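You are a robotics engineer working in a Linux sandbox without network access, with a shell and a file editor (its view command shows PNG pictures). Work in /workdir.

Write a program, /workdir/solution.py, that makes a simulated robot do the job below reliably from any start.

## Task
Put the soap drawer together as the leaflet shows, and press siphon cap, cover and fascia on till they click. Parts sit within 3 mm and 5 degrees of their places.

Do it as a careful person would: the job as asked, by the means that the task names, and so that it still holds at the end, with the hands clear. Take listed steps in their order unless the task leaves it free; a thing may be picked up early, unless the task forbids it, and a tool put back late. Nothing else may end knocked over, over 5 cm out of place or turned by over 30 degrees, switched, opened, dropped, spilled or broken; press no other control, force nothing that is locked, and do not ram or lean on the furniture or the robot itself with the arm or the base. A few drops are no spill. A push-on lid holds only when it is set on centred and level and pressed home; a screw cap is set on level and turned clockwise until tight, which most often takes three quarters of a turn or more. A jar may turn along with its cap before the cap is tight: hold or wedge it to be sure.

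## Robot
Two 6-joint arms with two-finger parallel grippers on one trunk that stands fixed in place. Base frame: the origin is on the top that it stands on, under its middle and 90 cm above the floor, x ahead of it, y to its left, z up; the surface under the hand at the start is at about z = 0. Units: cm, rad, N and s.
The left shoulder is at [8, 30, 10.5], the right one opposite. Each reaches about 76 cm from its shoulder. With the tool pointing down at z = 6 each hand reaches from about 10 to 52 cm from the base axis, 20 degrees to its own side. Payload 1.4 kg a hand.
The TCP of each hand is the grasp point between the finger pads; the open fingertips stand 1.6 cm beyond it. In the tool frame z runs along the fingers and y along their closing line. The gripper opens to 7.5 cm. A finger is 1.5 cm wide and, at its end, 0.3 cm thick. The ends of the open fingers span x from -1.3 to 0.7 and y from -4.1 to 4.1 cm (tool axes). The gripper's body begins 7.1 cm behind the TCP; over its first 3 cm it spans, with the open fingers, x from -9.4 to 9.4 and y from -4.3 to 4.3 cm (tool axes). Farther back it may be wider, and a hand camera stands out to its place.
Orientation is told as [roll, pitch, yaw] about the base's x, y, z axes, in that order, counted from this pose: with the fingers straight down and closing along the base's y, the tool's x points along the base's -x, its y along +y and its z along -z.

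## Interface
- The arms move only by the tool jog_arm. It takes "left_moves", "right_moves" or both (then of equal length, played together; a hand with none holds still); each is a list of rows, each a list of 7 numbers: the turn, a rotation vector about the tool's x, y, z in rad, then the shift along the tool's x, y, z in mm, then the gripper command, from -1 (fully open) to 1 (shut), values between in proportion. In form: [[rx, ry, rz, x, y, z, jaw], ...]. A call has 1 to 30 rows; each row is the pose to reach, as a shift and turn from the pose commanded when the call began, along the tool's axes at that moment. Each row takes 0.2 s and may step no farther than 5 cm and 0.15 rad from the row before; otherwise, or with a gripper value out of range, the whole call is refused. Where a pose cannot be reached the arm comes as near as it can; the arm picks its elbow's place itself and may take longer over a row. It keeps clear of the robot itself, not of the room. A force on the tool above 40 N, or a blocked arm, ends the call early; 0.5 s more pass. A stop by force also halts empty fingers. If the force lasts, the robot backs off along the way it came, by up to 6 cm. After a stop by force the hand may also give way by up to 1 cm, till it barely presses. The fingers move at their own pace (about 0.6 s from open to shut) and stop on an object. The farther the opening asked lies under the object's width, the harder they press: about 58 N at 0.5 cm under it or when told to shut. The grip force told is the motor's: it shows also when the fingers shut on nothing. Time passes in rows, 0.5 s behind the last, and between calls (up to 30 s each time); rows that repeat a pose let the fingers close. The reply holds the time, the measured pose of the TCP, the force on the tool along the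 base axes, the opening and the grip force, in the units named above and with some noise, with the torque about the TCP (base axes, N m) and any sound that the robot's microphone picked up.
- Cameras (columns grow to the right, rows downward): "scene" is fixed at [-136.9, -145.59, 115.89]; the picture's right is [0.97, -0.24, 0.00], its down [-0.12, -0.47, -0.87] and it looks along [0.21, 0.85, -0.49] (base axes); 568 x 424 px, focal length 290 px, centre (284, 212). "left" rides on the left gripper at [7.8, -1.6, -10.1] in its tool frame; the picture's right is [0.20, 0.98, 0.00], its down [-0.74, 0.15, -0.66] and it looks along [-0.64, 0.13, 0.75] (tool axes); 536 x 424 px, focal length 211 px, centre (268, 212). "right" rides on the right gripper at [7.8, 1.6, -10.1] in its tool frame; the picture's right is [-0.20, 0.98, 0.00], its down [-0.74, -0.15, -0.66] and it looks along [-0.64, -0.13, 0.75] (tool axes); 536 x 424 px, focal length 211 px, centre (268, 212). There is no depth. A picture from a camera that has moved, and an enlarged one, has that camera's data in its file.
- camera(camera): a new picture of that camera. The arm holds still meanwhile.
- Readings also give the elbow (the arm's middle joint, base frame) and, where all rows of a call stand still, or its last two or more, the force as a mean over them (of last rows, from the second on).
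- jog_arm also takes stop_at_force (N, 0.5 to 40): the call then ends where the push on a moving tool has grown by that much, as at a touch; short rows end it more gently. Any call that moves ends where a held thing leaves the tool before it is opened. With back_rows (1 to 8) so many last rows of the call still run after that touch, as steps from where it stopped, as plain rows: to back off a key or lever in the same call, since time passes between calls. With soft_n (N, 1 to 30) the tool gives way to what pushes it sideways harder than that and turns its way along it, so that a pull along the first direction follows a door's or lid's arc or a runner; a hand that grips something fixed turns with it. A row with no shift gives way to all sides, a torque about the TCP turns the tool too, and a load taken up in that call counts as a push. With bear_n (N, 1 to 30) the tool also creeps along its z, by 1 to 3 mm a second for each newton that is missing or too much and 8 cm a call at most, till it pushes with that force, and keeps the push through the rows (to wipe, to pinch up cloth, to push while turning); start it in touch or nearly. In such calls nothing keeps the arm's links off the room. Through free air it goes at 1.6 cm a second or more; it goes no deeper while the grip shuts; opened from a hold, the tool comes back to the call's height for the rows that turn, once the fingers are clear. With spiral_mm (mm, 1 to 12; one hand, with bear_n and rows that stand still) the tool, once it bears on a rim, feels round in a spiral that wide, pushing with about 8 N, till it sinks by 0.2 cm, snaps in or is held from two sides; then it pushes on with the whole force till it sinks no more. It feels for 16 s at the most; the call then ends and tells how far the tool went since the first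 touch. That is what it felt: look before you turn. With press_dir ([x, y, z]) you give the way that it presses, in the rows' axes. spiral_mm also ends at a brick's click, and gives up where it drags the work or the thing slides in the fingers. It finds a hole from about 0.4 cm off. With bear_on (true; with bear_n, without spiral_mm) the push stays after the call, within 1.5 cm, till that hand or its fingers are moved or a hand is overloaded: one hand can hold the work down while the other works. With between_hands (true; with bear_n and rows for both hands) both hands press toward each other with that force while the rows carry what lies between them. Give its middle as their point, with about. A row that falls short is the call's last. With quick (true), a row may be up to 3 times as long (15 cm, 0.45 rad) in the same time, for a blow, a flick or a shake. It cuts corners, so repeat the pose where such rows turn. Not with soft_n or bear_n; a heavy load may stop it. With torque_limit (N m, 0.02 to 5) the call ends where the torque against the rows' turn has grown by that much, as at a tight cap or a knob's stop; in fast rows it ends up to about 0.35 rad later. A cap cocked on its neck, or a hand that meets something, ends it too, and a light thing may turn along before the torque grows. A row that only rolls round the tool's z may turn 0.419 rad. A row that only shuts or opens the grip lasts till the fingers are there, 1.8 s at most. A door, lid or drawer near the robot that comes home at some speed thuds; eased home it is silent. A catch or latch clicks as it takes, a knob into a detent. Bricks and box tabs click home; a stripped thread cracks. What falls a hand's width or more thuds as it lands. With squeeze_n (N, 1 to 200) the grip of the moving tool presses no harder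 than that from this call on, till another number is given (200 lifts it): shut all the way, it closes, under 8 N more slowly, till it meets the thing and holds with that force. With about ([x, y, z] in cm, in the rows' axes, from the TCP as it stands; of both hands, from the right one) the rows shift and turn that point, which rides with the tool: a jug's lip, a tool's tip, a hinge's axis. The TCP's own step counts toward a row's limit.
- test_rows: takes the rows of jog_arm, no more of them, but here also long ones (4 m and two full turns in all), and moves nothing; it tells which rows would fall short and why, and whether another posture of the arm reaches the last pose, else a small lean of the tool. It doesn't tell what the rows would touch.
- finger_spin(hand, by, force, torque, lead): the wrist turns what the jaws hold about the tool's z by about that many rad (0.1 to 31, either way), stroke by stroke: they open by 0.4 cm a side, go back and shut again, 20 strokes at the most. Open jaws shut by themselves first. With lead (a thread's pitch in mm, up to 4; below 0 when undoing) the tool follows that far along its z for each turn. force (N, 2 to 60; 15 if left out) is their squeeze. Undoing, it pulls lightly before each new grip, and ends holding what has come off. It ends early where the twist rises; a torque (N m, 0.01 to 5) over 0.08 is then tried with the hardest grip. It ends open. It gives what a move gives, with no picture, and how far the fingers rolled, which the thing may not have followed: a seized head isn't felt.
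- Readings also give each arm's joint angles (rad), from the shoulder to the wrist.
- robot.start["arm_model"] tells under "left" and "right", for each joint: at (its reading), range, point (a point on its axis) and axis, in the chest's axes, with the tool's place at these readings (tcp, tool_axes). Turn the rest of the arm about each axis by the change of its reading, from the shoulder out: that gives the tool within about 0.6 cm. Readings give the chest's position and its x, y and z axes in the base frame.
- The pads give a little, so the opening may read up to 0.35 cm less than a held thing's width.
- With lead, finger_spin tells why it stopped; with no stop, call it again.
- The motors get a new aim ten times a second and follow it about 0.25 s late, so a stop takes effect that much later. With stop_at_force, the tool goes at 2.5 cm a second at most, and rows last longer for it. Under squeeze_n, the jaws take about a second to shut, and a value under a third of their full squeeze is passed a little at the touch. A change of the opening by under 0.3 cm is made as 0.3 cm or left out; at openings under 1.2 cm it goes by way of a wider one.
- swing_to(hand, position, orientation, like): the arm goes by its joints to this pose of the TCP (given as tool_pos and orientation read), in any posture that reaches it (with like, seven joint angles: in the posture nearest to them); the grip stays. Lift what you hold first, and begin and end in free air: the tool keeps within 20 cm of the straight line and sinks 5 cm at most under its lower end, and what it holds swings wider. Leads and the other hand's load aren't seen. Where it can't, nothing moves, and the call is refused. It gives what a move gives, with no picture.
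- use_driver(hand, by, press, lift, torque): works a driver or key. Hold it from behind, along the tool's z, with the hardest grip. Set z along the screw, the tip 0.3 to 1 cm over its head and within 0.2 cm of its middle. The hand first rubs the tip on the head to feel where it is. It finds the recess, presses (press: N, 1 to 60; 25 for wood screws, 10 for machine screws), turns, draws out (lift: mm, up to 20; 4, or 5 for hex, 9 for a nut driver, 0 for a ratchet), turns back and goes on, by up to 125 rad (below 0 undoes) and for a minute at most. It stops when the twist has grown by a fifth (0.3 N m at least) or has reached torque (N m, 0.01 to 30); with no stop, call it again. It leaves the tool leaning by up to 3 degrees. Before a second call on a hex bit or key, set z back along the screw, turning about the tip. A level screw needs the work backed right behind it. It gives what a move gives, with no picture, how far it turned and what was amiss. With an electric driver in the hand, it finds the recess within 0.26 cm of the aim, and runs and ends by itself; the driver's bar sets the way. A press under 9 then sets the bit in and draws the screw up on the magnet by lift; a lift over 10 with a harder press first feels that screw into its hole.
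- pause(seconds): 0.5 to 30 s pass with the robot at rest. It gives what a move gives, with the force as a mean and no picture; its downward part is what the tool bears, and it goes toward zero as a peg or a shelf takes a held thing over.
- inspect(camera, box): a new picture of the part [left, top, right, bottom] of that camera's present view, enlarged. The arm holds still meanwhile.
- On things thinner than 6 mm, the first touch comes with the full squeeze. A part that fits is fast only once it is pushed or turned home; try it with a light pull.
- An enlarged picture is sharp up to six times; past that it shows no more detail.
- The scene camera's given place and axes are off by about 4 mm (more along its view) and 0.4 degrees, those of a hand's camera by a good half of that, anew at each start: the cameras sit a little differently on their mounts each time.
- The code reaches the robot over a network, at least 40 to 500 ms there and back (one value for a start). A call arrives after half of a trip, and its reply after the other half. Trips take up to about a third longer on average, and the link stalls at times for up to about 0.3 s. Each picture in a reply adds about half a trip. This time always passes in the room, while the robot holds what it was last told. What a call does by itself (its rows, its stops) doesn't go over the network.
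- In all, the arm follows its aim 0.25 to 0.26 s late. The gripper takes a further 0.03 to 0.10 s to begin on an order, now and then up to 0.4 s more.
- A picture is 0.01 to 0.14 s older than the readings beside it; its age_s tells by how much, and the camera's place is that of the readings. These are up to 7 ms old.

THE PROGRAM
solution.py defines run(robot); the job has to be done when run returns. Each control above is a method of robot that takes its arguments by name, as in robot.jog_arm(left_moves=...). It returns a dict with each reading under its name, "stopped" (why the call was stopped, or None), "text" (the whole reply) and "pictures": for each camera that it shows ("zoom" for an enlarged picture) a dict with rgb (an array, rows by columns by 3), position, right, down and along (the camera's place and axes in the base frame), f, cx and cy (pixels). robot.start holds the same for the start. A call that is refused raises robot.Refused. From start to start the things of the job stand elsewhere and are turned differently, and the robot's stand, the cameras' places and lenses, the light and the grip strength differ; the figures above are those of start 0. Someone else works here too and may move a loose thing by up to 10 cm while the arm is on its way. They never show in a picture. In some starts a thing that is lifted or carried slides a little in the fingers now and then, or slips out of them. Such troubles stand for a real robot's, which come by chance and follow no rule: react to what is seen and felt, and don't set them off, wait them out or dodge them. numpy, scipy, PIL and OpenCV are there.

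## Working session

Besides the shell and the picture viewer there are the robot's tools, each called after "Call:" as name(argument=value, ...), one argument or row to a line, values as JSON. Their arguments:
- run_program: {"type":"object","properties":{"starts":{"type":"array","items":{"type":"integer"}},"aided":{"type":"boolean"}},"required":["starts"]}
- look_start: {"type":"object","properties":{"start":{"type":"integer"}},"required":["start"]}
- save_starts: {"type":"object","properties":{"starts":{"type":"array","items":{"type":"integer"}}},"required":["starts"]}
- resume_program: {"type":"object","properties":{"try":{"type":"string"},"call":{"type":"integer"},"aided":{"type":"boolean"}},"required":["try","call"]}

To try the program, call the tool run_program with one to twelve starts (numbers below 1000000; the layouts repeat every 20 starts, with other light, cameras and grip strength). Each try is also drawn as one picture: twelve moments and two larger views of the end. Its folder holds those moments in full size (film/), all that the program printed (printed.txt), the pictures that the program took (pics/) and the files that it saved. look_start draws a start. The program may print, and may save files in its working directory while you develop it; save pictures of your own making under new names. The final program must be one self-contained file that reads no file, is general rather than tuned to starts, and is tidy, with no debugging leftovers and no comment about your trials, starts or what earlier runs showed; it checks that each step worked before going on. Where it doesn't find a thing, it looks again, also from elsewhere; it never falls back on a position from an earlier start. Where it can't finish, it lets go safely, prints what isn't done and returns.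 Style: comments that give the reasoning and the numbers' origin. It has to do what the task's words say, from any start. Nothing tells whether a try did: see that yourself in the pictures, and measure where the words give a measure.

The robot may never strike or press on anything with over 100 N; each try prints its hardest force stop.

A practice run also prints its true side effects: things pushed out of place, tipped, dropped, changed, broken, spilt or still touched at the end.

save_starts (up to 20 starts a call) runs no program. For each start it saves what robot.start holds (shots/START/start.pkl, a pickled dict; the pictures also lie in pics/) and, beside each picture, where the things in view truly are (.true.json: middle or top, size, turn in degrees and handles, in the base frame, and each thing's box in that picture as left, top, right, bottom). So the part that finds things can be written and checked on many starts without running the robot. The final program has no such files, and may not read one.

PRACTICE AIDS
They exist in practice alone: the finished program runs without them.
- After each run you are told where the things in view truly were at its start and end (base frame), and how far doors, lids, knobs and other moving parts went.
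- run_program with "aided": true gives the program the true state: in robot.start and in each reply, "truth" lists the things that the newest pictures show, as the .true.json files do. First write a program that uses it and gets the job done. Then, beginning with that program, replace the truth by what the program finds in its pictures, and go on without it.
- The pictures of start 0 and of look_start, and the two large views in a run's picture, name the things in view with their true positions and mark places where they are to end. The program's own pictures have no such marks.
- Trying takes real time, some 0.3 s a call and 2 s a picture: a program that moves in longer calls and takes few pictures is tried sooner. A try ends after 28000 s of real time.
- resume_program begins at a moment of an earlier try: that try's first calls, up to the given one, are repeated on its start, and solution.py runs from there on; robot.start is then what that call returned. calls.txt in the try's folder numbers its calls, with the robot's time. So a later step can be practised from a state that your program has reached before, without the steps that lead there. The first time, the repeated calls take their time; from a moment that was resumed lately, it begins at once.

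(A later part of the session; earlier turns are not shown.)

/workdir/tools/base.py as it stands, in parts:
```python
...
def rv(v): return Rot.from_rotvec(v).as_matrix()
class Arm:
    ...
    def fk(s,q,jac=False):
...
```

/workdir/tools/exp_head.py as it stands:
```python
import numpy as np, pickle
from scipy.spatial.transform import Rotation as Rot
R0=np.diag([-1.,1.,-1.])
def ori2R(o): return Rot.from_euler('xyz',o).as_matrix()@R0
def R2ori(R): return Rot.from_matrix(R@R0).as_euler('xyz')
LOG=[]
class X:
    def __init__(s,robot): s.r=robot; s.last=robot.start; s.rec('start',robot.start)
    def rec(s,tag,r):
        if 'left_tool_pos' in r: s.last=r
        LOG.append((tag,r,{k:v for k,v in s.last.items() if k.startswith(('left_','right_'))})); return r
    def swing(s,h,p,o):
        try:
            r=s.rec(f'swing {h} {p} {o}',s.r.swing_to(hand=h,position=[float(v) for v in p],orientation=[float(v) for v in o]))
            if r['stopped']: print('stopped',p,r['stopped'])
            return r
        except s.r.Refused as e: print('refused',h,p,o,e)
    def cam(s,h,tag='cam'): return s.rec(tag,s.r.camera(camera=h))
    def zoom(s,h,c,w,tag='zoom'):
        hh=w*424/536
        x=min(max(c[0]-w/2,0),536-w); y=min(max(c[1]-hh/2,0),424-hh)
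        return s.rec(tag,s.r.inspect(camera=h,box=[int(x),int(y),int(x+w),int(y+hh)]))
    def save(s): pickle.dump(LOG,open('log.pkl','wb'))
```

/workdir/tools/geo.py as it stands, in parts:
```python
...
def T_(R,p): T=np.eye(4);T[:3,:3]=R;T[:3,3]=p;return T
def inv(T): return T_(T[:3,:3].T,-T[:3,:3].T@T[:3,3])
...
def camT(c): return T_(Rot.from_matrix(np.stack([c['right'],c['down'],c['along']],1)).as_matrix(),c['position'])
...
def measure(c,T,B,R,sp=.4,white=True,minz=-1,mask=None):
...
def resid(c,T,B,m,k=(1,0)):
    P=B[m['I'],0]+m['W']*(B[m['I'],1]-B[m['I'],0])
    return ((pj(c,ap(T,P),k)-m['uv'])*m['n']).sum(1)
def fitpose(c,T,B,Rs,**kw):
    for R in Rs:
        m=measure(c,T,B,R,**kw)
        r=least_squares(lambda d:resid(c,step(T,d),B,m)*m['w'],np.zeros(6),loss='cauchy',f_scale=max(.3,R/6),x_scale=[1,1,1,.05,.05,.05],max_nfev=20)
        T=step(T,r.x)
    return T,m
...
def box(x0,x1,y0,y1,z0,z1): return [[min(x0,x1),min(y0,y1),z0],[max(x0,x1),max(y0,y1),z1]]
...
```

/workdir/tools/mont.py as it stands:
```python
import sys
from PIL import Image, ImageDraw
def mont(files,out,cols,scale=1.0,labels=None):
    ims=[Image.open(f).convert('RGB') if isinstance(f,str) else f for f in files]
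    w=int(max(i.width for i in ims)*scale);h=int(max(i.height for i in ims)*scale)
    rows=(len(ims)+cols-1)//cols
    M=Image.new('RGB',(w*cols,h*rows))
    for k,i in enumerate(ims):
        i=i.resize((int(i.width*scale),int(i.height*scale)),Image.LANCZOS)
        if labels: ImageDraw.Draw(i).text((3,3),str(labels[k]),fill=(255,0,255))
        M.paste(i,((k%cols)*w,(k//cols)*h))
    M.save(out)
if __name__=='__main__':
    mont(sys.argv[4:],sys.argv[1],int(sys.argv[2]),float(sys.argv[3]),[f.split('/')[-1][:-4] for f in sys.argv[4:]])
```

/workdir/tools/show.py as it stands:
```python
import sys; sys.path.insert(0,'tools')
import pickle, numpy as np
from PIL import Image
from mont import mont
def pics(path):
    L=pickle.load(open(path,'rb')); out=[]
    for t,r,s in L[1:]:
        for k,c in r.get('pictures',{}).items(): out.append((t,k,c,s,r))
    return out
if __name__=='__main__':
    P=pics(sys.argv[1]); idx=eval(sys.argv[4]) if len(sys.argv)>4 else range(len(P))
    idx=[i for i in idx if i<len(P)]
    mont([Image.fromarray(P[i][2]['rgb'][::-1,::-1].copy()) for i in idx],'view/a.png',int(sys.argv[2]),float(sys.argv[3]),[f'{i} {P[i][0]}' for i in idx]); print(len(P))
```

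```bash
cd /workdir; cat > tools/tubfind.py <<'E'
from geo import *
def tubmodel(g):
    w,t,xf,xb,h,z0,z1,td=[g[k] for k in 'w t xf xb h z0 z1 td'.split()]
    return np.array([box(g['xl'],xb,-w,w,z0,z1),box(xf,xb,w-t,w,z1,h),box(xf,xb,-w+t,-w,z1,h),box(xf,xf+t,-w,w,z1,h),box(xb-t,xb,-w,w,z1,h),
      box(xf,xb,g['d1']-td/2,g['d1']+td/2,z1,h),box(xf,xb,g['d2']-td/2,g['d2']+td/2,z1,h),box(g['xc']-td/2,g['xc']+td/2,g['d2'],g['d1'],z1,h)])
G=dict(w=7.5,t=.28,xf=-8.84,xb=11.07,xl=-11.28,h=6.4,z0=1.05,z1=1.3,d1=1.467,d2=-2.85,xc=2.976,td=.29)
def search(c,Tc,tilts,centre=(32,14),span=16,yaws=np.radians(np.arange(-30,31,3))):
    """rim template in a picture rectified to the rim plane"""
    gray=np.log(cv2.GaussianBlur(c['rgb'].min(2).astype(np.float32),(0,0),.6)+20)
    px=.3; n=int(2*(span+13)/px); a=(np.arange(n)-n/2)*px
    X,Y=np.meshgrid(a,a,indexing='ij')
    m=int(26/px); idx=lambda v:int(round(v/px+m/2))
    tx=np.zeros((4,m,m),np.float32)
    for y,sg in ((7.5,(1,0)),(7.25,(0,1)),(-7.5,(0,1)),(-7.25,(1,0)),(1.47,(1,1)),(-2.85,(1,1))):
        for k in (0,1): tx[k,idx(-8.8):idx(11),idx(y)]+=sg[k]
    for x,y0,y1,sg in ((11.07,-7.5,7.5,(1,0)),(10.8,-7.5,7.5,(0,1)),(-8.6,-7.5,7.5,(1,0)),(2.98,-2.85,1.47,(2,2))):
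        for k in (0,1): tx[2+k,idx(x),idx(y0):idx(y1)]+=sg[k]
    res=[]
    K=np.array([[c['f'],0,c['cx']-.5],[0,c['f'],c['cy']-.5],[0,0,1]])
    for tl in tilts:
        Tk=T_(rv([tl[0],tl[1],0])@Tc[:3,:3],Tc[:3,3])
        for yaw in yaws:
            Tp=inv(Tk)@T_(rv([0,0,yaw]),[*centre,7.3])
            H=K@Tp[:3][:,[1,0,3]]@np.array([[px,0,-n/2*px],[0,px,-n/2*px],[0,0,1]])
            im=cv2.warpPerspective(gray,H,(n,n),flags=cv2.INTER_LINEAR|cv2.WARP_INVERSE_MAP,borderMode=cv2.BORDER_REPLICATE)
            gx,gy=np.gradient(im); s=0
            for k,g in enumerate((-gy,gy,-gx,gx)):
                g=cv2.dilate(np.clip(g,0,.12),np.ones((1,3) if k<2 else (3,1),np.uint8))
                s=s+cv2.matchTemplate(g,tx[k],cv2.TM_CCORR)
            i,j=np.unravel_index(s.argmax(),s.shape)
            res.append((s[i,j]/tx.sum()/.12,Tp@T_(np.eye(3),[(i+m/2-n/2)*px,(j+m/2-n/2)*px,-6.4])))
    res.sort(key=lambda r:-r[0]); return res
TILTS=[(a,b) for a in np.radians([-6,-3,0,3,6]) for b in np.radians([-6,-3,0,3,6])]
def quality(c,T,B):
    m=measure(c,T,B,2); r=np.abs(resid(c,T,B,m)); return ((r<.6)*m['w']).sum()
def find(c,tilts=TILTS,Tc=None):
    B=tubmodel(G); best=None
    for s,T in search(c,camT(c) if Tc is None else Tc,tilts)[:3]:
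        T,m=fitpose(c,T,B,[5,3,2,1.5],sp=.5); q=quality(c,T,B)
        if best is None or q>best[0]: best=(q,s,T)
    return best
if __name__=='__main__':
    from show import pics
    for run in sys.argv[1:]:
        P=pics(f'runs/{run}/log.pkl'); out=[]; prev=None
        for i,(t,k,c,s,r) in enumerate(P):
            tr=[e for e in r['truth'] if e['name']=='soap drawer tub'] if isinstance(r['truth'],list) else r['truth']
            if t=='camj':
                T,m=fitpose(c,inv(camT(c))@prev,tubmodel(G),[3,2,1.5,1.5],sp=.25); q=quality(c,T,tubmodel(G)); sc=0
            else:
                q,sc,T=find(c,TILTS if prev is None else [tuple(Rot.from_matrix(prev[:3,:3].T).as_rotvec()[:2])]); T,m=fitpose(c,T,tubmodel(G),[1.5,1.5],sp=.25)
            prev=camT(c)@T
            if t!='camj': print(i,round(q),round(sc,2),prev[:3,3].round(2),np.degrees(Rot.from_matrix(prev[:3,:3]).as_rotvec()).round(1),tr[0]['centre'],tr[0]['yaw'])
            out.append((t,T,s,camT(c),tr[0]))
        pickle.dump(out,open(f'runs/{run}/fits.pkl','wb'))
E
time python3 tools/tubfind.py 005_start4 005_start7
```

```text
0 477 0.75 [33.39 17.67  0.33] [1.1 4.3 2.2] [34.3, 16.0, 4.1] -90.0
1 365 0.71 [33.2  17.15  1.32] [1.6 4.5 2.4] [34.3, 16.0, 4.1] -90.0
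2 416 0.72 [33.48 17.18  1.19] [1.5 4.4 2.5] [34.3, 16.0, 4.1] -90.0
3 484 0.52 [32.04  9.43  0.47] [ 0.5  4.8 -3.1] [32.4, 8.4, 4.1] -95.0
4 500 0.73 [31.83  9.95  0.48] [ 1.6  4.5 -3.3] [32.4, 8.4, 4.1] -95.0
5 328 0.56 [32.03  8.81  1.2 ] [ 0.3  4.7 -3.2] [32.4, 8.4, 4.1] -95.0
6 367 0.58 [31.98  9.79  0.15] [ 1.3  4.8 -3.4] [32.4, 8.4, 4.1] -95.0
7 287 0.62 [32.2   9.36  0.68] [ 0.9  4.4 -2.8] [32.4, 8.4, 4.1] -95.0
8 255 0.58 [32.    9.69  0.17] [ 0.7  4.2 -3.3] [32.4, 8.4, 4.1] -95.0
9 423 0.65 [31.85  9.69  0.68] [ 1.5  4.4 -3.2] [32.4, 8.4, 4.1] -95.0
10 205 0.55 [32.11  8.81  0.79] [-0.6  4.3 -2.9] [32.4, 8.4, 4.1] -95.0
11 370 0.57 [31.94  9.06  1.02] [ 0.6  4.7 -3.1] [32.4, 8.4, 4.1] -95.0
12 426 0.66 [32.06  9.82  0.25] [ 0.8  4.1 -3.2] [32.4, 8.4, 4.1] -95.0
13 370 0.63 [31.91  9.38  0.8 ] [ 1.   4.6 -2.9] [32.4, 8.4, 4.1] -95.0
14 296 0.74 [31.91  8.85  1.43] [ 0.2  4.6 -3.2] [32.4, 8.4, 4.1] -95.0
15 378 0.69 [32.02  9.13  1.01] [ 0.9  4.4 -3.1] [32.4, 8.4, 4.1] -95.0
16 455 0.57 [32.06  9.48  0.32] [ 0.6  4.7 -3.3] [32.4, 8.4, 4.1] -95.0
17 460 0.61 [32.12  9.29  0.53] [ 0.2  4.5 -3.2] [32.4, 8.4, 4.1] -95.0
18 417 0.68 [31.93  9.98  0.27] [ 1.6  4.7 -3.4] [32.4, 8.4, 4.1] -95.0
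19 341 0.7 [31.89  9.2   1.13] [ 0.7  4.3 -3.2] [32.4, 8.4, 4.1] -95.0
20 258 0.55 [32.17  9.52  0.58] [ 0.6  4.1 -3. ] [32.4, 8.4, 4.1] -95.0
21 452 0.72 [32.   10.    0.32] [ 1.   4.  -3.4] [32.4, 8.4, 4.1] -95.0
22 404 0.7 [31.93  9.42  0.73] [ 0.6  4.4 -3.2] [32.4, 8.4, 4.1] -95.0
23 483 0.72 [31.71  9.35  0.92] [ 1.1  4.9 -3.4] [32.4, 8.4, 4.1] -95.0
24 555 0.65 [31.91  9.92  0.53] [ 1.6  4.5 -3.3] [32.4, 8.4, 4.1] -95.0
25 316 0.54 [32.05  8.77  1.35] [ 0.1  4.5 -3.2] [32.4, 8.4, 4.1] -95.0
26 425 0.6 [31.95  9.14  0.96] [ 0.4  4.4 -3.1] [32.4, 8.4, 4.1] -95.0
27 373 0.66 [32.02  9.31  1.  ] [ 0.7  4.4 -3. ] [32.4, 8.4, 4.1] -95.0
0 410 0.77 [33.93 17.88  0.95] [2.5 1.3 3.4] [34.3, 16.0, 4.1] -90.0
1 359 0.8 [33.57 17.2   1.51] [2.6 1.5 3.4] [34.3, 16.0, 4.1] -90.0
2 355 0.69 [33.87 17.35  1.43] [2.5 1.4 3.4] [34.3, 16.0, 4.1] -90.0
3 517 0.67 [33.94 17.47  0.73] [2.3 2.1 3.7] [34.3, 16.0, 4.1] -90.0
4 329 0.65 [33.81 17.67  1.11] [2.  1.3 3.5] [34.3, 16.0, 4.1] -90.0
5 418 0.68 [33.95 16.88  1.02] [2.2 2.8 3.2] [34.3, 16.0, 4.1] -90.0
6 409 0.61 [34.1  17.96  0.63] [2.8 2.  3.2] [34.3, 16.0, 4.1] -90.0
7 376 0.6 [34.1  17.42  0.8 ] [2.5 2.3 3.4] [34.3, 16.0, 4.1] -90.0
8 425 0.76 [34.33 17.61  0.59] [2.4 1.5 3.2] [34.3, 16.0, 4.1] -90.0
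9 516 0.81 [33.94 17.59  1.16] [2.8 1.4 3.2] [34.3, 16.0, 4.1] -90.0
10 460 0.69 [33.95 16.94  0.93] [2.1 1.8 3.6] [34.3, 16.0, 4.1] -90.0
11 419 0.72 [33.92 17.14  0.97] [2.3 2.7 3.4] [34.3, 16.0, 4.1] -90.0
12 374 0.68 [34.18 17.63  0.8 ] [2.2 1.  3.4] [34.3, 16.0, 4.1] -90.0
13 409 0.75 [33.93 17.51  0.95] [2.6 2.2 3.4] [34.3, 16.0, 4.1] -90.0
14 332 0.78 [33.74 16.58  1.19] [1.9 1.9 3.6] [34.3, 16.0, 4.1] -90.0
15 381 0.67 [34.01 17.15  1.05] [2.6 2.2 3.1] [34.3, 16.0, 4.1] -90.0
16 476 0.58 [34.06 17.5   0.71] [2.3 1.7 3.5] [34.3, 16.0, 4.1] -90.0
17 448 0.68 [34.1  17.22  0.7 ] [1.9 1.6 3.8] [34.3, 16.0, 4.1] -90.0
18 435 0.75 [33.94 17.79  0.98] [2.5 1.4 3.3] [34.3, 16.0, 4.1] -90.0
19 376 0.8 [33.86 16.97  1.13] [2.2 1.4 3.4] [34.3, 16.0, 4.1] -90.0
20 430 0.77 [34.31 17.35  0.73] [2.1 1.2 3.2] [34.3, 16.0, 4.1] -90.0
21 425 0.69 [34.05 17.59  1.07] [1.9 0.6 3.3] [34.3, 16.0, 4.1] -90.0
22 476 0.78 [33.9  17.23  0.95] [2.1 1.4 3.4] [34.3, 16.0, 4.1] -90.0
23 380 0.67 [33.64 17.19  1.19] [2.1 1.9 3.4] [34.3, 16.0, 4.1] -90.0
24 431 0.75 [33.82 17.62  1.16] [2.3 1.2 3.3] [34.3, 16.0, 4.1] -90.0
25 340 0.74 [33.9  16.64  1.03] [2.5 1.9 3.3] [34.3, 16.0, 4.1] -90.0
26 362 0.71 [33.74 16.91  1.11] [2.1 1.8 3.4] [34.3, 16.0, 4.1] -90.0
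27 432 0.7 [33.85 17.05  1.08] [2.3 1.6 3.5] [34.3, 16.0, 4.1] -90.0
real	0m49.134s
user	0m47.317s
sys	0m1.956s
```

```bash
cd /workdir; cat > tools/kin2.py <<'E'
from geo import *
np.set_printoptions(linewidth=200,suppress=True)
for run in sys.argv[1:]:
    st=pickle.load(open(f'runs/{run}/log.pkl','rb'))[0][1]
    A=Arm(st['arm_model']['left'],st['chest position'])
    F=pickle.load(open(f'runs/{run}/fits.pkl','rb'))
    D=[];qp=None
    for t,T,s,Tc,tr in F:
        q=np.array(s['left_joint angles'])[[0,1,3,4,5,6]]
        Tt=T_(ori2R(s['left_orientation']),s['left_tool_pos'])
        sg=np.sign(q-qp) if qp is not None else q*0; qp=q
        if t=='cam' and tr==F[-1][4] or (t=='cam' and tr['centre']==F[-1][4]['centre']): D.append((q,inv(Tt)@Tc,T,sg,Tt))
    tr=F[-1][4]; Tw=T_(rv([0,0,np.radians(tr['yaw']+90)]),[*tr['centre'][:2],.9])
    M=np.mean([d[1] for d in D],0); M[:3,:3]=Rot.from_matrix(M[:3,:3]).as_matrix()
    def tau(q):
        p,R,J,ax,pt=A.fk(q,True); out=np.zeros(6)
        ms=[((pt[1]+pt[2])/2,1.3,1),((pt[2]+pt[3])/2,1.0,2),(pt[4],.5,3),(p-R[:,2]*11,.9,5)]
        for c,m,k in ms:
            for i in range(k+1): out[i]+=np.cross(c-pt[i],[0,0,-m*.0981])@ax[i]
        return out
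    TA=[tau(d[0]) for d in D]; qm=np.mean([d[0] for d in D],0); tm=np.mean(TA,0)
    def fit(use):
        def f(x):
            out=[]
            for (q,_,T,sg,Tt),ta in zip(D,TA):
                dq=x[:6].copy()
                if 'c' in use: dq+=x[15:21]*(ta-tm)
                if 'b' in use: dq+=x[21:27]*sg
                if 's' in use: dq+=x[27:33]*(q-qm)
                if 'q' in use: dq+=x[33:39]*(q-qm)**2
                p,R=A.fk(q+dq); p0,R0_=A.fk(q)
                Tk=T_(R,p)@inv(T_(R0_,p0))@Tt
                if 'B' in use: Tk=T_(rv([x[39],x[40],0]),[0,0,x[41]])@Tk
                W=Tw@T_(rv([0,0,x[14]]),[x[12],x[13],0])
                Tpred=inv(W)@Tk@M@T_(rv(x[9:12]),x[6:9])@inv(M)
                E=inv(inv(T)@inv(M))@Tpred
                out+=[E[:3,3],10*Rot.from_matrix(E[:3,:3]).as_rotvec()]
            return np.r_[np.concatenate(out),x[6:9]*.1,x[9:12]*5,x[12:14]*.3,x[14]*5,x[15:]*.3]
        r=least_squares(f,np.zeros(42),loss='soft_l1',f_scale=.05,x_scale='jac',max_nfev=12); e=r.fun[:6*len(D)].reshape(-1,6); x=r.x
        print(use,'rms mm',(10*e[:,:3].std(0)).round(2),'deg',np.degrees(e[:,3:].std(0)/10).round(2),'off',np.degrees(x[:6]).round(2),'mount',x[6:9].round(2),np.degrees(x[9:12]).round(2),'tub',x[12:15].round(3))
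        for k,sl in (('c',slice(15,21)),('b',slice(21,27)),('s',slice(27,33)),('q',slice(33,39)),('B',slice(39,42))):
            if k in use: print('     ',k,np.degrees(x[sl]).round(2))
    print(run,len(D),tm.round(2))
    for u in ('','c','b','s','cb','sb','cbs','cbsqB'): fit(u)
E
time python3 tools/kin2.py 005_start4 005_start7
```

```text
005_start4 25 [ 0.    5.63  4.69 -0.   -0.07  0.  ]
 rms mm [0.56 0.4  0.63] deg [0.19 0.21 0.16] off [ 1.05 -0.59  0.51 -4.17  0.8  -2.27] mount [-0.13 -0.1  -0.08] [-0.19  0.08  0.11] tub [ 1.219 -0.019 -0.025]
c rms mm [0.48 0.39 0.57] deg [0.19 0.19 0.16] off [ 1.19 -1.21  0.71 -3.94  0.7  -2.41] mount [-0.13 -0.23  0.01] [0.09 0.13 0.16] tub [ 0.921 -0.018 -0.03 ]
      c [-0.    0.1  -0.34  0.85  0.79 -0.65]
b rms mm [0.44 0.42 0.58] deg [0.18 0.2  0.14] off [ 1.27 -0.53 -0.09 -3.6   0.78 -2.1 ] mount [-0.07 -0.26  0.11] [-0.22 -0.08  0.32] tub [ 1.162 -0.158 -0.031]
      b [-0.07 -0.01 -0.04 -0.03 -0.07  0.01]
s rms mm [0.47 0.41 0.57] deg [0.19 0.17 0.15] off [ 1.21 -1.16  0.02 -3.09  0.76 -2.44] mount [-0.13 -0.44  0.29] [-0.23  0.08  0.14] tub [ 0.917 -0.026 -0.031]
      s [-0.09  0.59 -0.17 -1.33 -0.92  0.03]
cb rms mm [0.4  0.46 0.55] deg [0.19 0.17 0.14] off [ 1.32 -1.14 -0.23 -3.16  0.66 -2.1 ] mount [-0.04 -0.49  0.24] [ 0.25 -0.1   0.42] tub [ 0.912 -0.093 -0.033]
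      c [-0.    0.09 -0.27  1.4   1.45 -0.61]
      b [-0.04 -0.01 -0.03 -0.01 -0.06 -0.  ]
sb rms mm [0.35 0.41 0.55] deg [0.2  0.17 0.14] off [ 1.22 -1.19  0.08 -3.07  0.77 -2.46] mount [-0.12 -0.42  0.31] [-0.3   0.08  0.15] tub [ 0.895 -0.025 -0.032]
      b [-0.08 -0.02 -0.03  0.02 -0.07 -0.04]
      s [ 0.38  0.62 -0.14 -1.65 -1.15  0.07]
cbs rms mm [0.33 0.41 0.55] deg [0.19 0.18 0.13] off [ 1.16 -1.11  0.7  -3.92  0.74 -2.47] mount [-0.13 -0.19  0.04] [-0.09  0.12  0.14] tub [ 0.97  -0.02  -0.031]
      c [-0.    0.14 -0.36  0.52  0.55 -2.16]
      b [-0.08 -0.01 -0.03  0.03 -0.08 -0.04]
      s [ 0.3  -0.54 -0.1  -0.78 -0.73  0.07]
cbsqB rms mm [0.32 0.36 0.53] deg [0.17 0.17 0.14] off [ 1.37 -0.04 -0.17 -2.72  0.76 -2.45] mount [-0.13 -0.39  0.28] [-0.22  0.05  0.1 ] tub [ 0.551 -0.009 -0.034]
      c [ 0.    0.06 -0.23  0.09  0.33 -1.87]
      b [-0.08 -0.02 -0.04  0.02 -0.07 -0.06]
      s [ 0.42  0.33 -0.07 -1.81 -1.68  0.1 ]
      q [-0.18 -0.82  0.91 -4.37 -5.11 -0.03]
      B [-0.52 -1.2  -5.13]
005_start7 28 [ 0.    5.77  4.68 -0.01 -0.08 -0.  ]
 rms mm [0.5  0.51 0.41] deg [0.45 0.21 0.12] off [-0.15 -0.08  0.38 -2.2  -1.67 -3.82] mount [-0.12  0.04  0.09] [-0.42  0.35  0.31] tub [ 0.695  0.04  -0.006]
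c rms mm [0.54 0.48 0.36] deg [0.22 0.22 0.12] off [-0.12 -0.7  -0.03 -2.09 -1.93 -3.44] mount [ 0.05 -0.15  0.31] [ 0.67 -0.13  0.56] tub [ 0.663 -0.028 -0.009]
      c [-0.    0.06 -0.35  1.7   1.66 -1.43]
b rms mm [0.51 0.43 0.37] deg [0.34 0.31 0.1 ] off [-0.17 -0.2  -0.15 -2.5  -1.89 -3.39] mount [0.08 0.04 0.31] [ 0.44 -0.33  0.43] tub [ 0.981 -0.187 -0.008]
      b [-0.11 -0.04 -0.02 -0.03 -0.03 -0.03]
s rms mm [0.56 0.54 0.36] deg [0.37 0.28 0.11] off [-0.09 -1.07  0.31 -2.16 -1.89 -4.35] mount [-0.16 -0.14  0.43] [ 0.44  0.44 -0.13] tub [ 0.62  -0.051 -0.01 ]
      s [-0.03  0.57 -0.3  -1.26  1.2  -0.07]
cb rms mm [0.53 0.42 0.37] deg [0.34 0.26 0.1 ] off [-0.14 -0.77 -0.19 -2.3  -1.95 -3.51] mount [ 0.07 -0.14  0.37] [ 1.03 -0.2   0.58] tub [ 0.793 -0.103 -0.011]
      c [-0.    0.08 -0.09  1.36  2.2  -0.02]
      b [-0.08 -0.04 -0.02 -0.02 -0.02 -0.06]
sb rms mm [0.3  0.53 0.31] deg [0.38 0.21 0.1 ] off [ 0.03 -0.74 -0.01 -1.09 -1.64 -2.67] mount [ 0.16 -0.28  0.52] [-0.51 -0.52  0.92] tub [ 0.382  0.074 -0.007]
      b [-0.11 -0.05 -0.01 -0.02 -0.05 -0.08]
      s [ 1.04  0.52 -0.22 -1.25 -3.36  0.06]
cbs rms mm [0.4  0.43 0.36] deg [0.41 0.31 0.09] off [-0.07 -1.2  -0.02 -1.9  -1.96 -3.67] mount [ 0.01 -0.25  0.55] [0.71 0.02 0.45] tub [ 0.597 -0.059 -0.011]
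      c [ 0.   -0.14  0.2   0.68  1.05 -0.4 ]
      b [-0.1  -0.04 -0.01 -0.01 -0.04 -0.06]
      s [ 0.53  1.79 -0.3  -1.13 -0.28 -0.03]
cbsqB rms mm [0.29 0.38 0.28] deg [0.19 0.2  0.08] off [ 0.07  0.53  0.22 -1.84 -1.91 -3.84] mount [-0.05 -0.08  0.32] [0.09 0.14 0.14] tub [ 0.288 -0.004 -0.01 ]
      c [ 0.   -0.74  0.6   0.06  0.45  0.06]
      b [-0.11 -0.04 -0.01 -0.01 -0.03 -0.04]
      s [ 0.76  6.07 -0.28 -0.58 -0.89 -0.  ]
      q [-2.13 -0.58 -0.04 -0.56 -5.52  0.05]
      B [-0.43 -1.23 -1.89]
real	0m46.515s
user	1m2.340s
sys	0m0.112s
```

```bash
cd /workdir; cat > tools/kin3.py <<'E'
from geo import *
np.set_printoptions(linewidth=200,suppress=True)
for run in sys.argv[1:]:
    F=pickle.load(open(f'runs/{run}/fits.pkl','rb'))
    F=[f for f in F if f[0]=='cam'][-1:]+[f for f in F if f[0]=='camj']
    cmd=np.zeros(3); seq=[(ax,s) for ax in range(3) for s in (1,1,1,1,1,1,-1,-1,-1,-1,-1,-1,-1,-1,1,1)]
    for i,(t,T,s,Tc,tr) in enumerate(F):
        Tt=T_(ori2R(s['left_orientation']),s['left_tool_pos']); M=inv(Tt)@Tc
        if i==0: M0=M
        Ttrue=inv(T)@inv(M0)
        if i==0: a,b,q0=Tt,Ttrue,np.array(s['left_joint angles'])
        else: cmd[seq[i-1][0]]+=seq[i-1][1]
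        e1=inv(a)@Tt;e2=inv(b)@Ttrue
        print(cmd,'read',(10*e1[:3,3]).round(1),'true',(10*e2[:3,3]).round(1),np.degrees(Rot.from_matrix(e2[:3,:3]).as_rotvec()).round(1),'dq',(1000*(np.array(s['left_joint angles'])-q0))[[0,1,3,4,5,6]].round(),s['left_contact_force'])
E
python3 tools/kin3.py 005_start7
```

```text
[0. 0. 0.] read [0. 0. 0.] true [0. 0. 0.] [0. 0. 0.] dq [0. 0. 0. 0. 0. 0.] [-0.9, 0.1, -1.0]
[1. 0. 0.] read [-0.   0.1 -0.1] true [-0.  0.  0.] [-0.  0. -0.] dq [0. 0. 0. 0. 0. 0.] [-0.7, -0.1, 0.2]
[2. 0. 0.] read [ 0.1 -0.  -0. ] true [ 0.  0. -0.] [ 0. -0. -0.] dq [ 0. -1.  0.  0.  0.  0.] [-0.5, -0.6, -0.3]
[3. 0. 0.] read [1.  0.1 0.6] true [0.7 0.3 0.7] [-0.1  0.2 -0.1] dq [ 1. -1.  5.  0.  0.  0.] [0.8, -0.3, 0.7]
[4. 0. 0.] read [3.2 0.2 1. ] true [2.6 0.9 1.2] [-0.3  0.3 -0.1] dq [ 3. -5. 12.  0.  0.  0.] [5.5, -2.8, 1.2]
[5. 0. 0.] read [2.8 0.7 1.1] true [2.7 0.9 1.2] [-0.3  0.3 -0.1] dq [ 1. -5. 12.  0.  0.  0.] [1.7, -1.6, 0.2]
[6. 0. 0.] read [4.  1.4 0.9] true [4.  1.5 1.1] [-0.2  0.5 -0.1] dq [  1. -10.  19.   0.   0.   0.] [1.3, -1.1, 0.6]
[5. 0. 0.] read [4.  1.4 0.9] true [4.  1.5 1.1] [-0.2  0.5 -0.1] dq [  1. -10.  19.   0.   0.   0.] [0.1, 0.7, -0.1]
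[4. 0. 0.] read [3.8 1.6 0.9] true [3.9 1.5 1. ] [-0.2  0.5 -0.1] dq [  1. -10.  19.   0.   0.   0.] [0.0, 0.6, 0.1]
[3. 0. 0.] read [ 3.   1.4 -0. ] true [3.1 1.2 0.2] [-0.1  0.3 -0.1] dq [  0. -10.  14.   0.   0.   0.] [-1.8, 0.3, -0.6]
[2. 0. 0.] read [ 3.   1.2 -0. ] true [3.  1.2 0.2] [-0.1  0.3 -0.1] dq [  0. -10.  14.   0.   0.   0.] [-0.3, 0.0, -0.6]
[1. 0. 0.] read [ 2.2  1.2 -0.2] true [2.  0.9 0. ] [-0.1  0.2 -0.1] dq [ 0. -7. 10.  0.  0.  0.] [-0.5, 0.7, -0.7]
[0. 0. 0.] read [0.6 0.4 0.1] true [0.9 0.4 0.1] [-0.1  0.  -0.1] dq [ 0. -1.  3.  0.  0.  0.] [-1.3, 0.3, -0.2]
[-1.  0.  0.] read [-0.7  0.7 -0. ] true [-0.9  0.6 -0. ] [-0.1  0.  -0.2] dq [-2.  2. -3.  2.  0.  0.] [-2.9, 1.3, -0.5]
[-2.  0.  0.] read [-2.2  0.1 -0.5] true [-2.4  0.1 -0.2] [-0.  -0.1 -0.2] dq [ -2.   9. -12.   3.   0.   0.] [-1.5, 0.7, -0.5]
[-1.  0.  0.] read [-2.   0.  -0.3] true [-2.2  0.2  0.1] [-0.1 -0.  -0.2] dq [ -2.   7. -10.   3.   0.   0.] [0.8, 0.0, -0.9]
[0. 0. 0.] read [-1.2 -0.9  0.1] true [-1.3  0.5  0.8] [-0.2  0.1 -0.2] dq [ 1.  7. -7.  2.  0.  0.] [4.2, -0.9, 0.8]
[0. 1. 0.] read [-1.6  1.   0.5] true [-1.5  1.   0.8] [-0.2  0.1 -0.2] dq [-6.  7. -5.  3.  0. -2.] [0.9, -0.6, 0.4]
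[0. 2. 0.] read [-0.4  1.9  1.6] true [-0.4  1.7  1.7] [-0.3  0.4 -0.2] dq [-6.  6.  0.  3.  0. -4.] [-0.2, -0.7, 0.1]
[0. 3. 0.] read [-0.5  2.5  1.5] true [-0.3  2.6  1.6] [-0.3  0.4 -0.3] dq [-7.  6.  2.  3.  0. -5.] [1.5, -1.1, 0.6]
[0. 4. 0.] read [-0.6  3.8  1.5] true [-0.4  3.8  1.6] [-0.3  0.4 -0.2] dq [-11.   4.   3.   3.   0.  -9.] [1.1, -1.6, 0.8]
[0. 5. 0.] read [-0.5  4.7  1.9] true [-0.2  4.6  2. ] [-0.3  0.5 -0.3] dq [-13.   4.   5.   2.   0. -11.] [1.9, -0.7, 0.4]
[0. 6. 0.] read [-0.7  5.1  1.4] true [-0.4  5.2  1.3] [-0.3  0.4 -0.2] dq [-14.   2.   5.   3.   0. -11.] [1.4, -0.3, 1.1]
[0. 5. 0.] read [-0.6  5.3  1.6] true [-0.5  5.8  1.4] [-0.3  0.4 -0.3] dq [-14.   2.   5.   3.   0. -12.] [1.2, -0.2, -0.1]
[0. 4. 0.] read [-0.5  5.   1.6] true [-0.5  5.8  1.4] [-0.3  0.4 -0.3] dq [-14.   2.   5.   3.   0. -12.] [0.1, -0.2, -0.4]
[0. 3. 0.] read [-0.2  4.5  1.4] true [-0.5  5.7  1.3] [-0.3  0.4 -0.4] dq [-13.   2.   5.   3.   0. -11.] [0.1, 0.6, 0.4]
[0. 2. 0.] read [-0.1  4.1  1.3] true [-0.5  5.6  1.3] [-0.3  0.4 -0.4] dq [-11.   2.   5.   3.   0. -11.] [0.6, -0.8, -0.8]
[0. 1. 0.] read [-0.1  2.8  0.8] true [-0.5  4.3  0.8] [-0.3  0.2 -0.4] dq [-7.  2.  2.  3.  0. -7.] [-0.8, 0.6, -0.1]
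[0. 0. 0.] read [-0.6  1.8 -0. ] true [-1.4  3.1 -0.1] [-0.1  0.1 -0.4] dq [-6.  2. -3.  3.  0. -5.] [-1.2, 0.3, -0.3]
[ 0. -1.  0.] read [-0.5  1.5 -0.1] true [-1.4  2.9 -0.1] [-0.1  0.1 -0.4] dq [-6.  2. -2.  3.  0. -4.] [-0.8, 0.6, -0.4]
[ 0. -2.  0.] read [-0.6  0.4 -0.3] true [-1.1  1.6 -0.1] [-0.1  0.  -0.3] dq [-2.  2. -3.  3.  0.  0.] [-1.3, 0.9, -1.2]
[ 0. -1.  0.] read [-0.6  0.4 -0.3] true [-1.1  1.6 -0.1] [-0.1  0.  -0.3] dq [-2.  2. -3.  3.  0.  0.] [-0.5, 0.9, -0.8]
[0. 0. 0.] read [-0.7  0.6 -0.3] true [-1.2  1.6 -0.1] [-0.1  0.  -0.3] dq [-2.  2. -3.  3.  0.  0.] [-1.5, 0.9, -0.5]
[0. 0. 1.] read [-0.8  0.7 -0.2] true [-1.1  1.6 -0.1] [-0.1  0.  -0.3] dq [-2.  2. -3.  3.  0.  0.] [0.6, 0.3, 0.7]
[0. 0. 2.] read [-0.6  0.7  0.4] true [-1.1  1.6  0.3] [-0.1  0.  -0.3] dq [-4.  2. -2.  0.  0.  0.] [0.7, 0.2, -0.5]
[0. 0. 3.] read [-0.7  0.7  1.6] true [-0.9  1.8  1.7] [-0.1  0.1 -0.3] dq [-4.  2.  3. -4.  0.  0.] [0.4, -0.4, 0.6]
[0. 0. 4.] read [-0.6  0.8  2.1] true [-0.8  1.8  2.4] [-0.1  0.2 -0.4] dq [-4.  2.  7. -5.  0.  0.] [0.6, 0.4, 0.3]
[0. 0. 5.] read [-0.2  0.8  3.8] true [-0.5  1.9  3.7] [-0.2  0.2 -0.3] dq [ -4.   2.  12. -11.   0.   0.] [1.8, 0.0, 1.3]
[0. 0. 6.] read [-0.1  1.   4.9] true [-0.4  2.   4.9] [-0.2  0.3 -0.3] dq [ -4.   2.  17. -16.   0.   0.] [0.8, -0.4, 1.4]
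[0. 0. 5.] read [0.  1.1 4.7] true [-0.4  2.   4.9] [-0.2  0.3 -0.3] dq [ -4.   2.  17. -14.   0.   0.] [0.9, -0.9, 0.1]
[0. 0. 4.] read [0.2 1.2 4.7] true [-0.3  2.1  4.8] [-0.2  0.2 -0.3] dq [ -4.   2.  17. -12.   0.   0.] [0.8, 0.2, -1.5]
[0. 0. 3.] read [0.1 1.2 4.7] true [-0.2  2.   4.8] [-0.2  0.2 -0.3] dq [ -4.   2.  17. -14.   0.   0.] [-0.8, -0.4, -0.4]
[0. 0. 2.] read [-0.4  1.2  3.2] true [-0.7  1.8  3.3] [-0.1  0.  -0.3] dq [-4.  2. 10. -9.  0. -2.] [-2.3, 1.4, -1.8]
[0. 0. 1.] read [-0.6  1.1  2.1] true [-0.9  1.8  2.3] [-0.1  0.1 -0.3] dq [-4.  2.  7. -5.  0.  0.] [-1.9, 0.4, -1.4]
[0. 0. 0.] read [-0.4  1.   1.1] true [-0.9  1.7  1.2] [-0.1  0.1 -0.3] dq [-4.  2.  2. -2.  0.  0.] [-1.0, 0.8, -1.5]
[ 0.  0. -1.] read [-0.6  0.9  0.1] true [-1.1  1.6  0. ] [-0.1  0.1 -0.3] dq [-4.  2. -3.  3.  0.  0.] [-1.2, 0.8, -1.3]
[ 0.  0. -2.] read [-0.5  0.9 -1.7] true [-1.2  1.5 -1.4] [-0.1 -0.  -0.3] dq [-4.  2. -9.  9.  0.  0.] [-1.3, 1.0, -1.2]
[ 0.  0. -1.] read [-0.7  0.7 -1.5] true [-1.2  1.5 -1.4] [-0.1  0.  -0.3] dq [-4.  2. -9.  7.  0.  0.] [-0.2, -0.6, 0.2]
[0. 0. 0.] read [-0.8  0.7 -1.3] true [-1.2  1.5 -1.1] [-0.1 -0.  -0.3] dq [-4.  2. -7.  5.  0.  0.] [1.3, -0.2, 0.1]
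```

```bash
cd /workdir; cat tools/exp_head.py > solution.py; cat >> solution.py <<'E'
def Ryp(yaw,pitch,roll=0,spin=0):
    R=Rot.from_euler('z',yaw).as_matrix()@Rot.from_euler('y',pitch).as_matrix()@Rot.from_euler('x',roll).as_matrix()@Rot.from_euler('z',spin).as_matrix()@R0
    return R2ori(R)
def proj(c,P):
    d=np.array(P)-c['position']; z=d@c['along']
    return np.array([c['cx']+c['f']*(d@c['right'])/z,c['cy']+c['f']*(d@c['down'])/z])
def run(robot):
    x=X(robot)
    W=lambda p: np.array([33.95,17.2,1.1])+Rot.from_rotvec(np.radians([2.3,1.6,3.4])).apply(p)
    def view(h,p,o,pts,w=90):
        if x.swing(h,p,o) is None: return
        robot.pause(seconds=0.5)
        c=x.cam(h)['pictures'][h]
        for P in pts: x.zoom(h,proj(c,W(P)),w)
    robot.jog_arm(left_moves=[[0,0,0,0,0,-25,-1]])
    x.swing('left',[33,29,16],[0,0,0])
    tube=[.3,-.7,4]; g1=[5,7,5.5];g2=[5,1.8,5.5]; i1=[-1.3,-3.2,5];i2=[-1.3,-7,5];p1=[-10,5,4];p2=[-10,-5,4]
    view('left',[38,17,13],[0,0,0],[tube,g1,g2,i1,i2])
    view('left',[27,17,13],[0,0,0],[tube,p1,p2])
    view('left',[25,17,13],[0,0,-1.57],[p1,p2,i2])
    view('left',[38,14,13],[0,0,-1.57],[tube,g2,i2])
    view('left',[37,20,13],[0,0,1.3],[tube,g1,i1])
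    view('left',[22,16,13],Ryp(0,-0.5),[p1,p2],130)
    x.swing('left',[33,16,13],[0,0,0])
    x.swing('right',[30,-8,13],[0,0,0])
    x.swing('right',[28,-6,14],Ryp(.9,-.9))
    x.swing('left',[22,14,14],[0,0,0])
    c=x.cam('right')['pictures']['right']; x.zoom('right',proj(c,[22,14,16]),200)
    x.swing('left',[26,8,14],[0,0,0])
    x.swing('right',[22,-20,13],[0,0,0])
    x.swing('left',[30,0,10],[0,0,0])
    for j in (-1,-.3,.4,1):
        x.rec('jaw',robot.jog_arm(left_moves=[[0,0,0,0,0,0,j]]*3)); print(x.last['left_opening'])
        x.cam('left'); x.zoom('left',(268,190),160)
    x.save()
E
```

```text
(no output)
```

Call:
run_program(
  starts=[7],
)

```text
start 7: the program ran to its end; ended at 39 s after 60 calls; force stops 0; side effects: none; picture: runs/006_start7/film.png
truly, at the start (base frame, cm): soap drawer tub middle [34.3, 16.0, 4.1], turned -90.0 degrees; liquid gate middle [30.5, 36.0, 4.3], turned -90.0 degrees; bleach insert middle [36.5, -15.0, 4.2], turned -90.0 degrees; siphon cap middle [40.5, 33.0, 2.9], turned -90.0 degrees; softener cover middle [34.5, -22.5, 2.2], turned -90.0 degrees; drawer fascia middle [36.5, 47.5, 4.6], turned -90.0 degrees; green project board middle [34.5, 16.0, 1.1], turned -90.0 degrees; steamer switch middle [55.0, -30.7, 5.6], turned to -0.0 degrees (shut 0.0, open 50.0); garment steamer middle [52.2, -40.4, 11.8], turned -90.0 degrees; steamer lid middle [55.0, -36.7, 15.5], turned to -0.0 degrees (shut 0.0, open 95.0); iron heat dial middle [62.5, 33.5, 7.9], turned to 0.0 degrees (shut 0.0, open 270.0); leaflet middle [59.0, -7.8, 13.7], turned -90.0 degrees; iron middle [62.5, 35.0, 7.6], turned -90.0 degrees; lint roller middle [27.0, -40.0, 2.6], turned -85.0 degrees; steam button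 middle [55.0, -45.2, 15.2], slid to -0.0 (shut 0.0, open 0.3); garment steamer cord middle [68.1, -43.5, 3.8]
truly, at the end (base frame, cm): soap drawer tub middle [34.3, 16.0, 4.1], turned -90.0 degrees; bleach insert middle [36.5, -15.0, 4.2], turned -90.0 degrees; siphon cap middle [40.5, 33.0, 2.9], turned -90.0 degrees; softener cover middle [34.5, -22.5, 2.2], turned -90.0 degrees; drawer fascia middle [36.5, 47.5, 4.6], turned -90.0 degrees; green project board middle [34.5, 16.0, 1.1], turned -90.0 degrees; lint roller middle [27.0, -40.0, 2.6], turned -85.0 degrees; leaflet middle [59.0, -7.8, 13.7], turned -90.0 degrees; steamer switch middle [55.0, -30.7, 5.6], turned to -0.0 degrees (shut 0.0, open 50.0); garment steamer middle [52.2, -40.4, 11.8], turned -90.0 degrees; steamer lid middle [55.0, -36.7, 15.5], turned to -0.0 degrees (shut 0.0, open 95.0); iron cord middle [67.2, 6.9, 3.4]
truly, parts that move: steamer switch turns from 0 (shut) to 50 (open) degrees: -0 at the start, -0 to -0 on the way, -0 at the end; steamer lid turns from 0 (shut) to 95 (open) degrees: -0 at the start, -0 to -0 on the way, -0 at the end; iron heat dial turns from 0 (shut) to 270 (open) degrees: 0 at the start, 0 to 0 on the way, 0 at the end; steam button slides from 0 (shut) to 3 (open) mm: -0 at the start, -0 to -0 on the way, -0 at the end
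7.5
4.91
2.31
0.0
```

```bash
cd /workdir; cat runs/006*/printed.txt;  python3 tools/show.py runs/006_start7/log.pkl 4 0.75 "[1,2,3,4,5,7,8,9,11,12,13,15,16,17,19,20]"
```

```text
7.5
4.91
2.31
0.0
35
```

View /workdir/view/a.png

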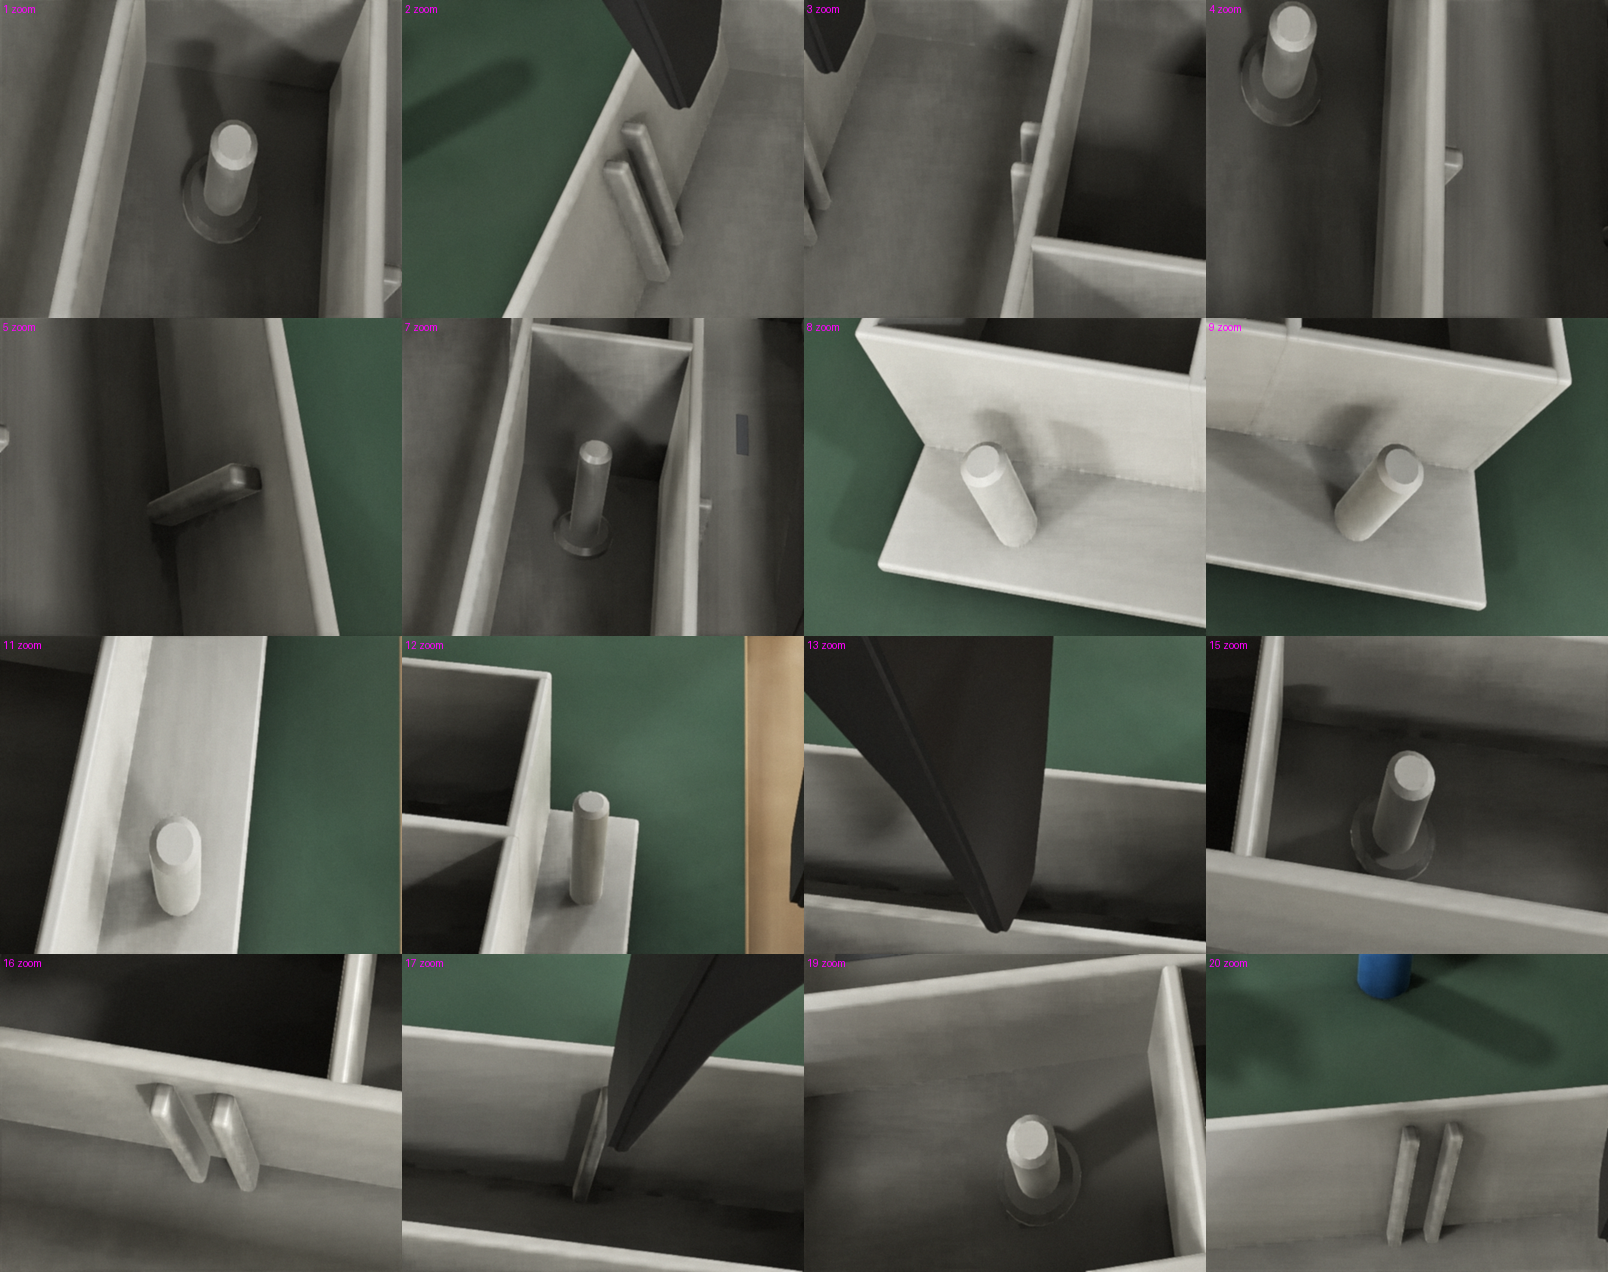

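```bash
cd /workdir; cat > tools/tri.py <<'E'
from tubfind import *
from show import pics
from mont import mont
from PIL import Image
P=pics('runs/006_start7/log.pkl')
wide=[i for i in range(25) if P[i][0]=='cam']; print(wide)
Ts={}
for i in wide:
    q,s,T=find(P[i][2]); T,m=fitpose(P[i][2],T,tubmodel(G),[1.5,1.5],sp=.2); print(i,round(q)); 
    for j in range(i,25): Ts[j]=T
pickle.dump(Ts,open('runs/006_start7/T.pkl','wb'))
def tri(name,obs):
    def f(X): return np.concatenate([pj(P[i][2],ap(Ts[i],X))-(np.array([535.5,423.5])-np.array(u)/.75) for i,u in obs.items()])
    r=least_squares(f,[0,0,4.]); print(name,r.x.round(2),r.fun.round(1))
tri('tube top',{1:(235,140),4:(88,21),7:(194,134),15:(205,136),19:(226,184)})
tri('collar',{1:(222,197),7:(180,213),15:(187,204),19:(237,220)})
tri('p1 top',{8:(180,144),11:(175,208)});tri('p1 base',{8:(210,208),11:(178,257)})
tri('p2 top',{9:(196,145),12:(189,166)});tri('p2 base',{9:(152,203),12:(184,256)})
tri('rib out far',{2:(232,128),20:(246,174)});tri('rib out near',{2:(213,166),20:(204,178)})
tri('rib in far',{3:(226,128),16:(160,140)});tri('rib in near',{3:(218,169),16:(222,150)})
tri('ins',{5:(243,155),17:(200,140)})
E
python3 tools/tri.py; python3 tools/show.py runs/006_start7/log.pkl 3 1 "[21,23,24,26,27,28,31,33,34]"
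```

```text
[0, 6, 10, 14, 18, 22]
0 334
6 442
10 454
14 372
18 384
22 380
tube top [ 0.46 -0.69  4.91] [ 0.9 -1.8  0.9 -2.3 -0.2  4.2  0.5 -0.4 -2.1 -1.5]
collar [ 0.45 -0.64  1.48] [ 1.   3.   1.1 -3.4  1.   2.4  2.6  0.4]
p1 top [-10.07   5.01   4.84] [ 0.5 -0.6  0.6  0.4]
p1 base [-10.09   5.05   1.34] [-0.6  0.7 -0.7 -0.4]
p2 top [-10.06  -4.97   4.98] [ 0.5 -0.7  0.9  0.8]
p2 base [-10.09  -5.1    1.23] [-0.3  0.5 -0.6 -0.5]
rib out far [5.51 6.91 6.07] [ 1.4  1.8  0.9 -2.3]
rib out near [4.63 6.96 6.  ] [ 0.9  1.1  0.5 -1.5]
rib in far [5.59 1.82 5.98] [-3.6  2.5 -1.7 -2.7]
rib in near [4.64 1.8  5.99] [-2.8  1.8 -1.4 -2. ]
ins [-1.13 -7.04  5.24] [-2.8  2.2 -2.5 -4.1]
35
```

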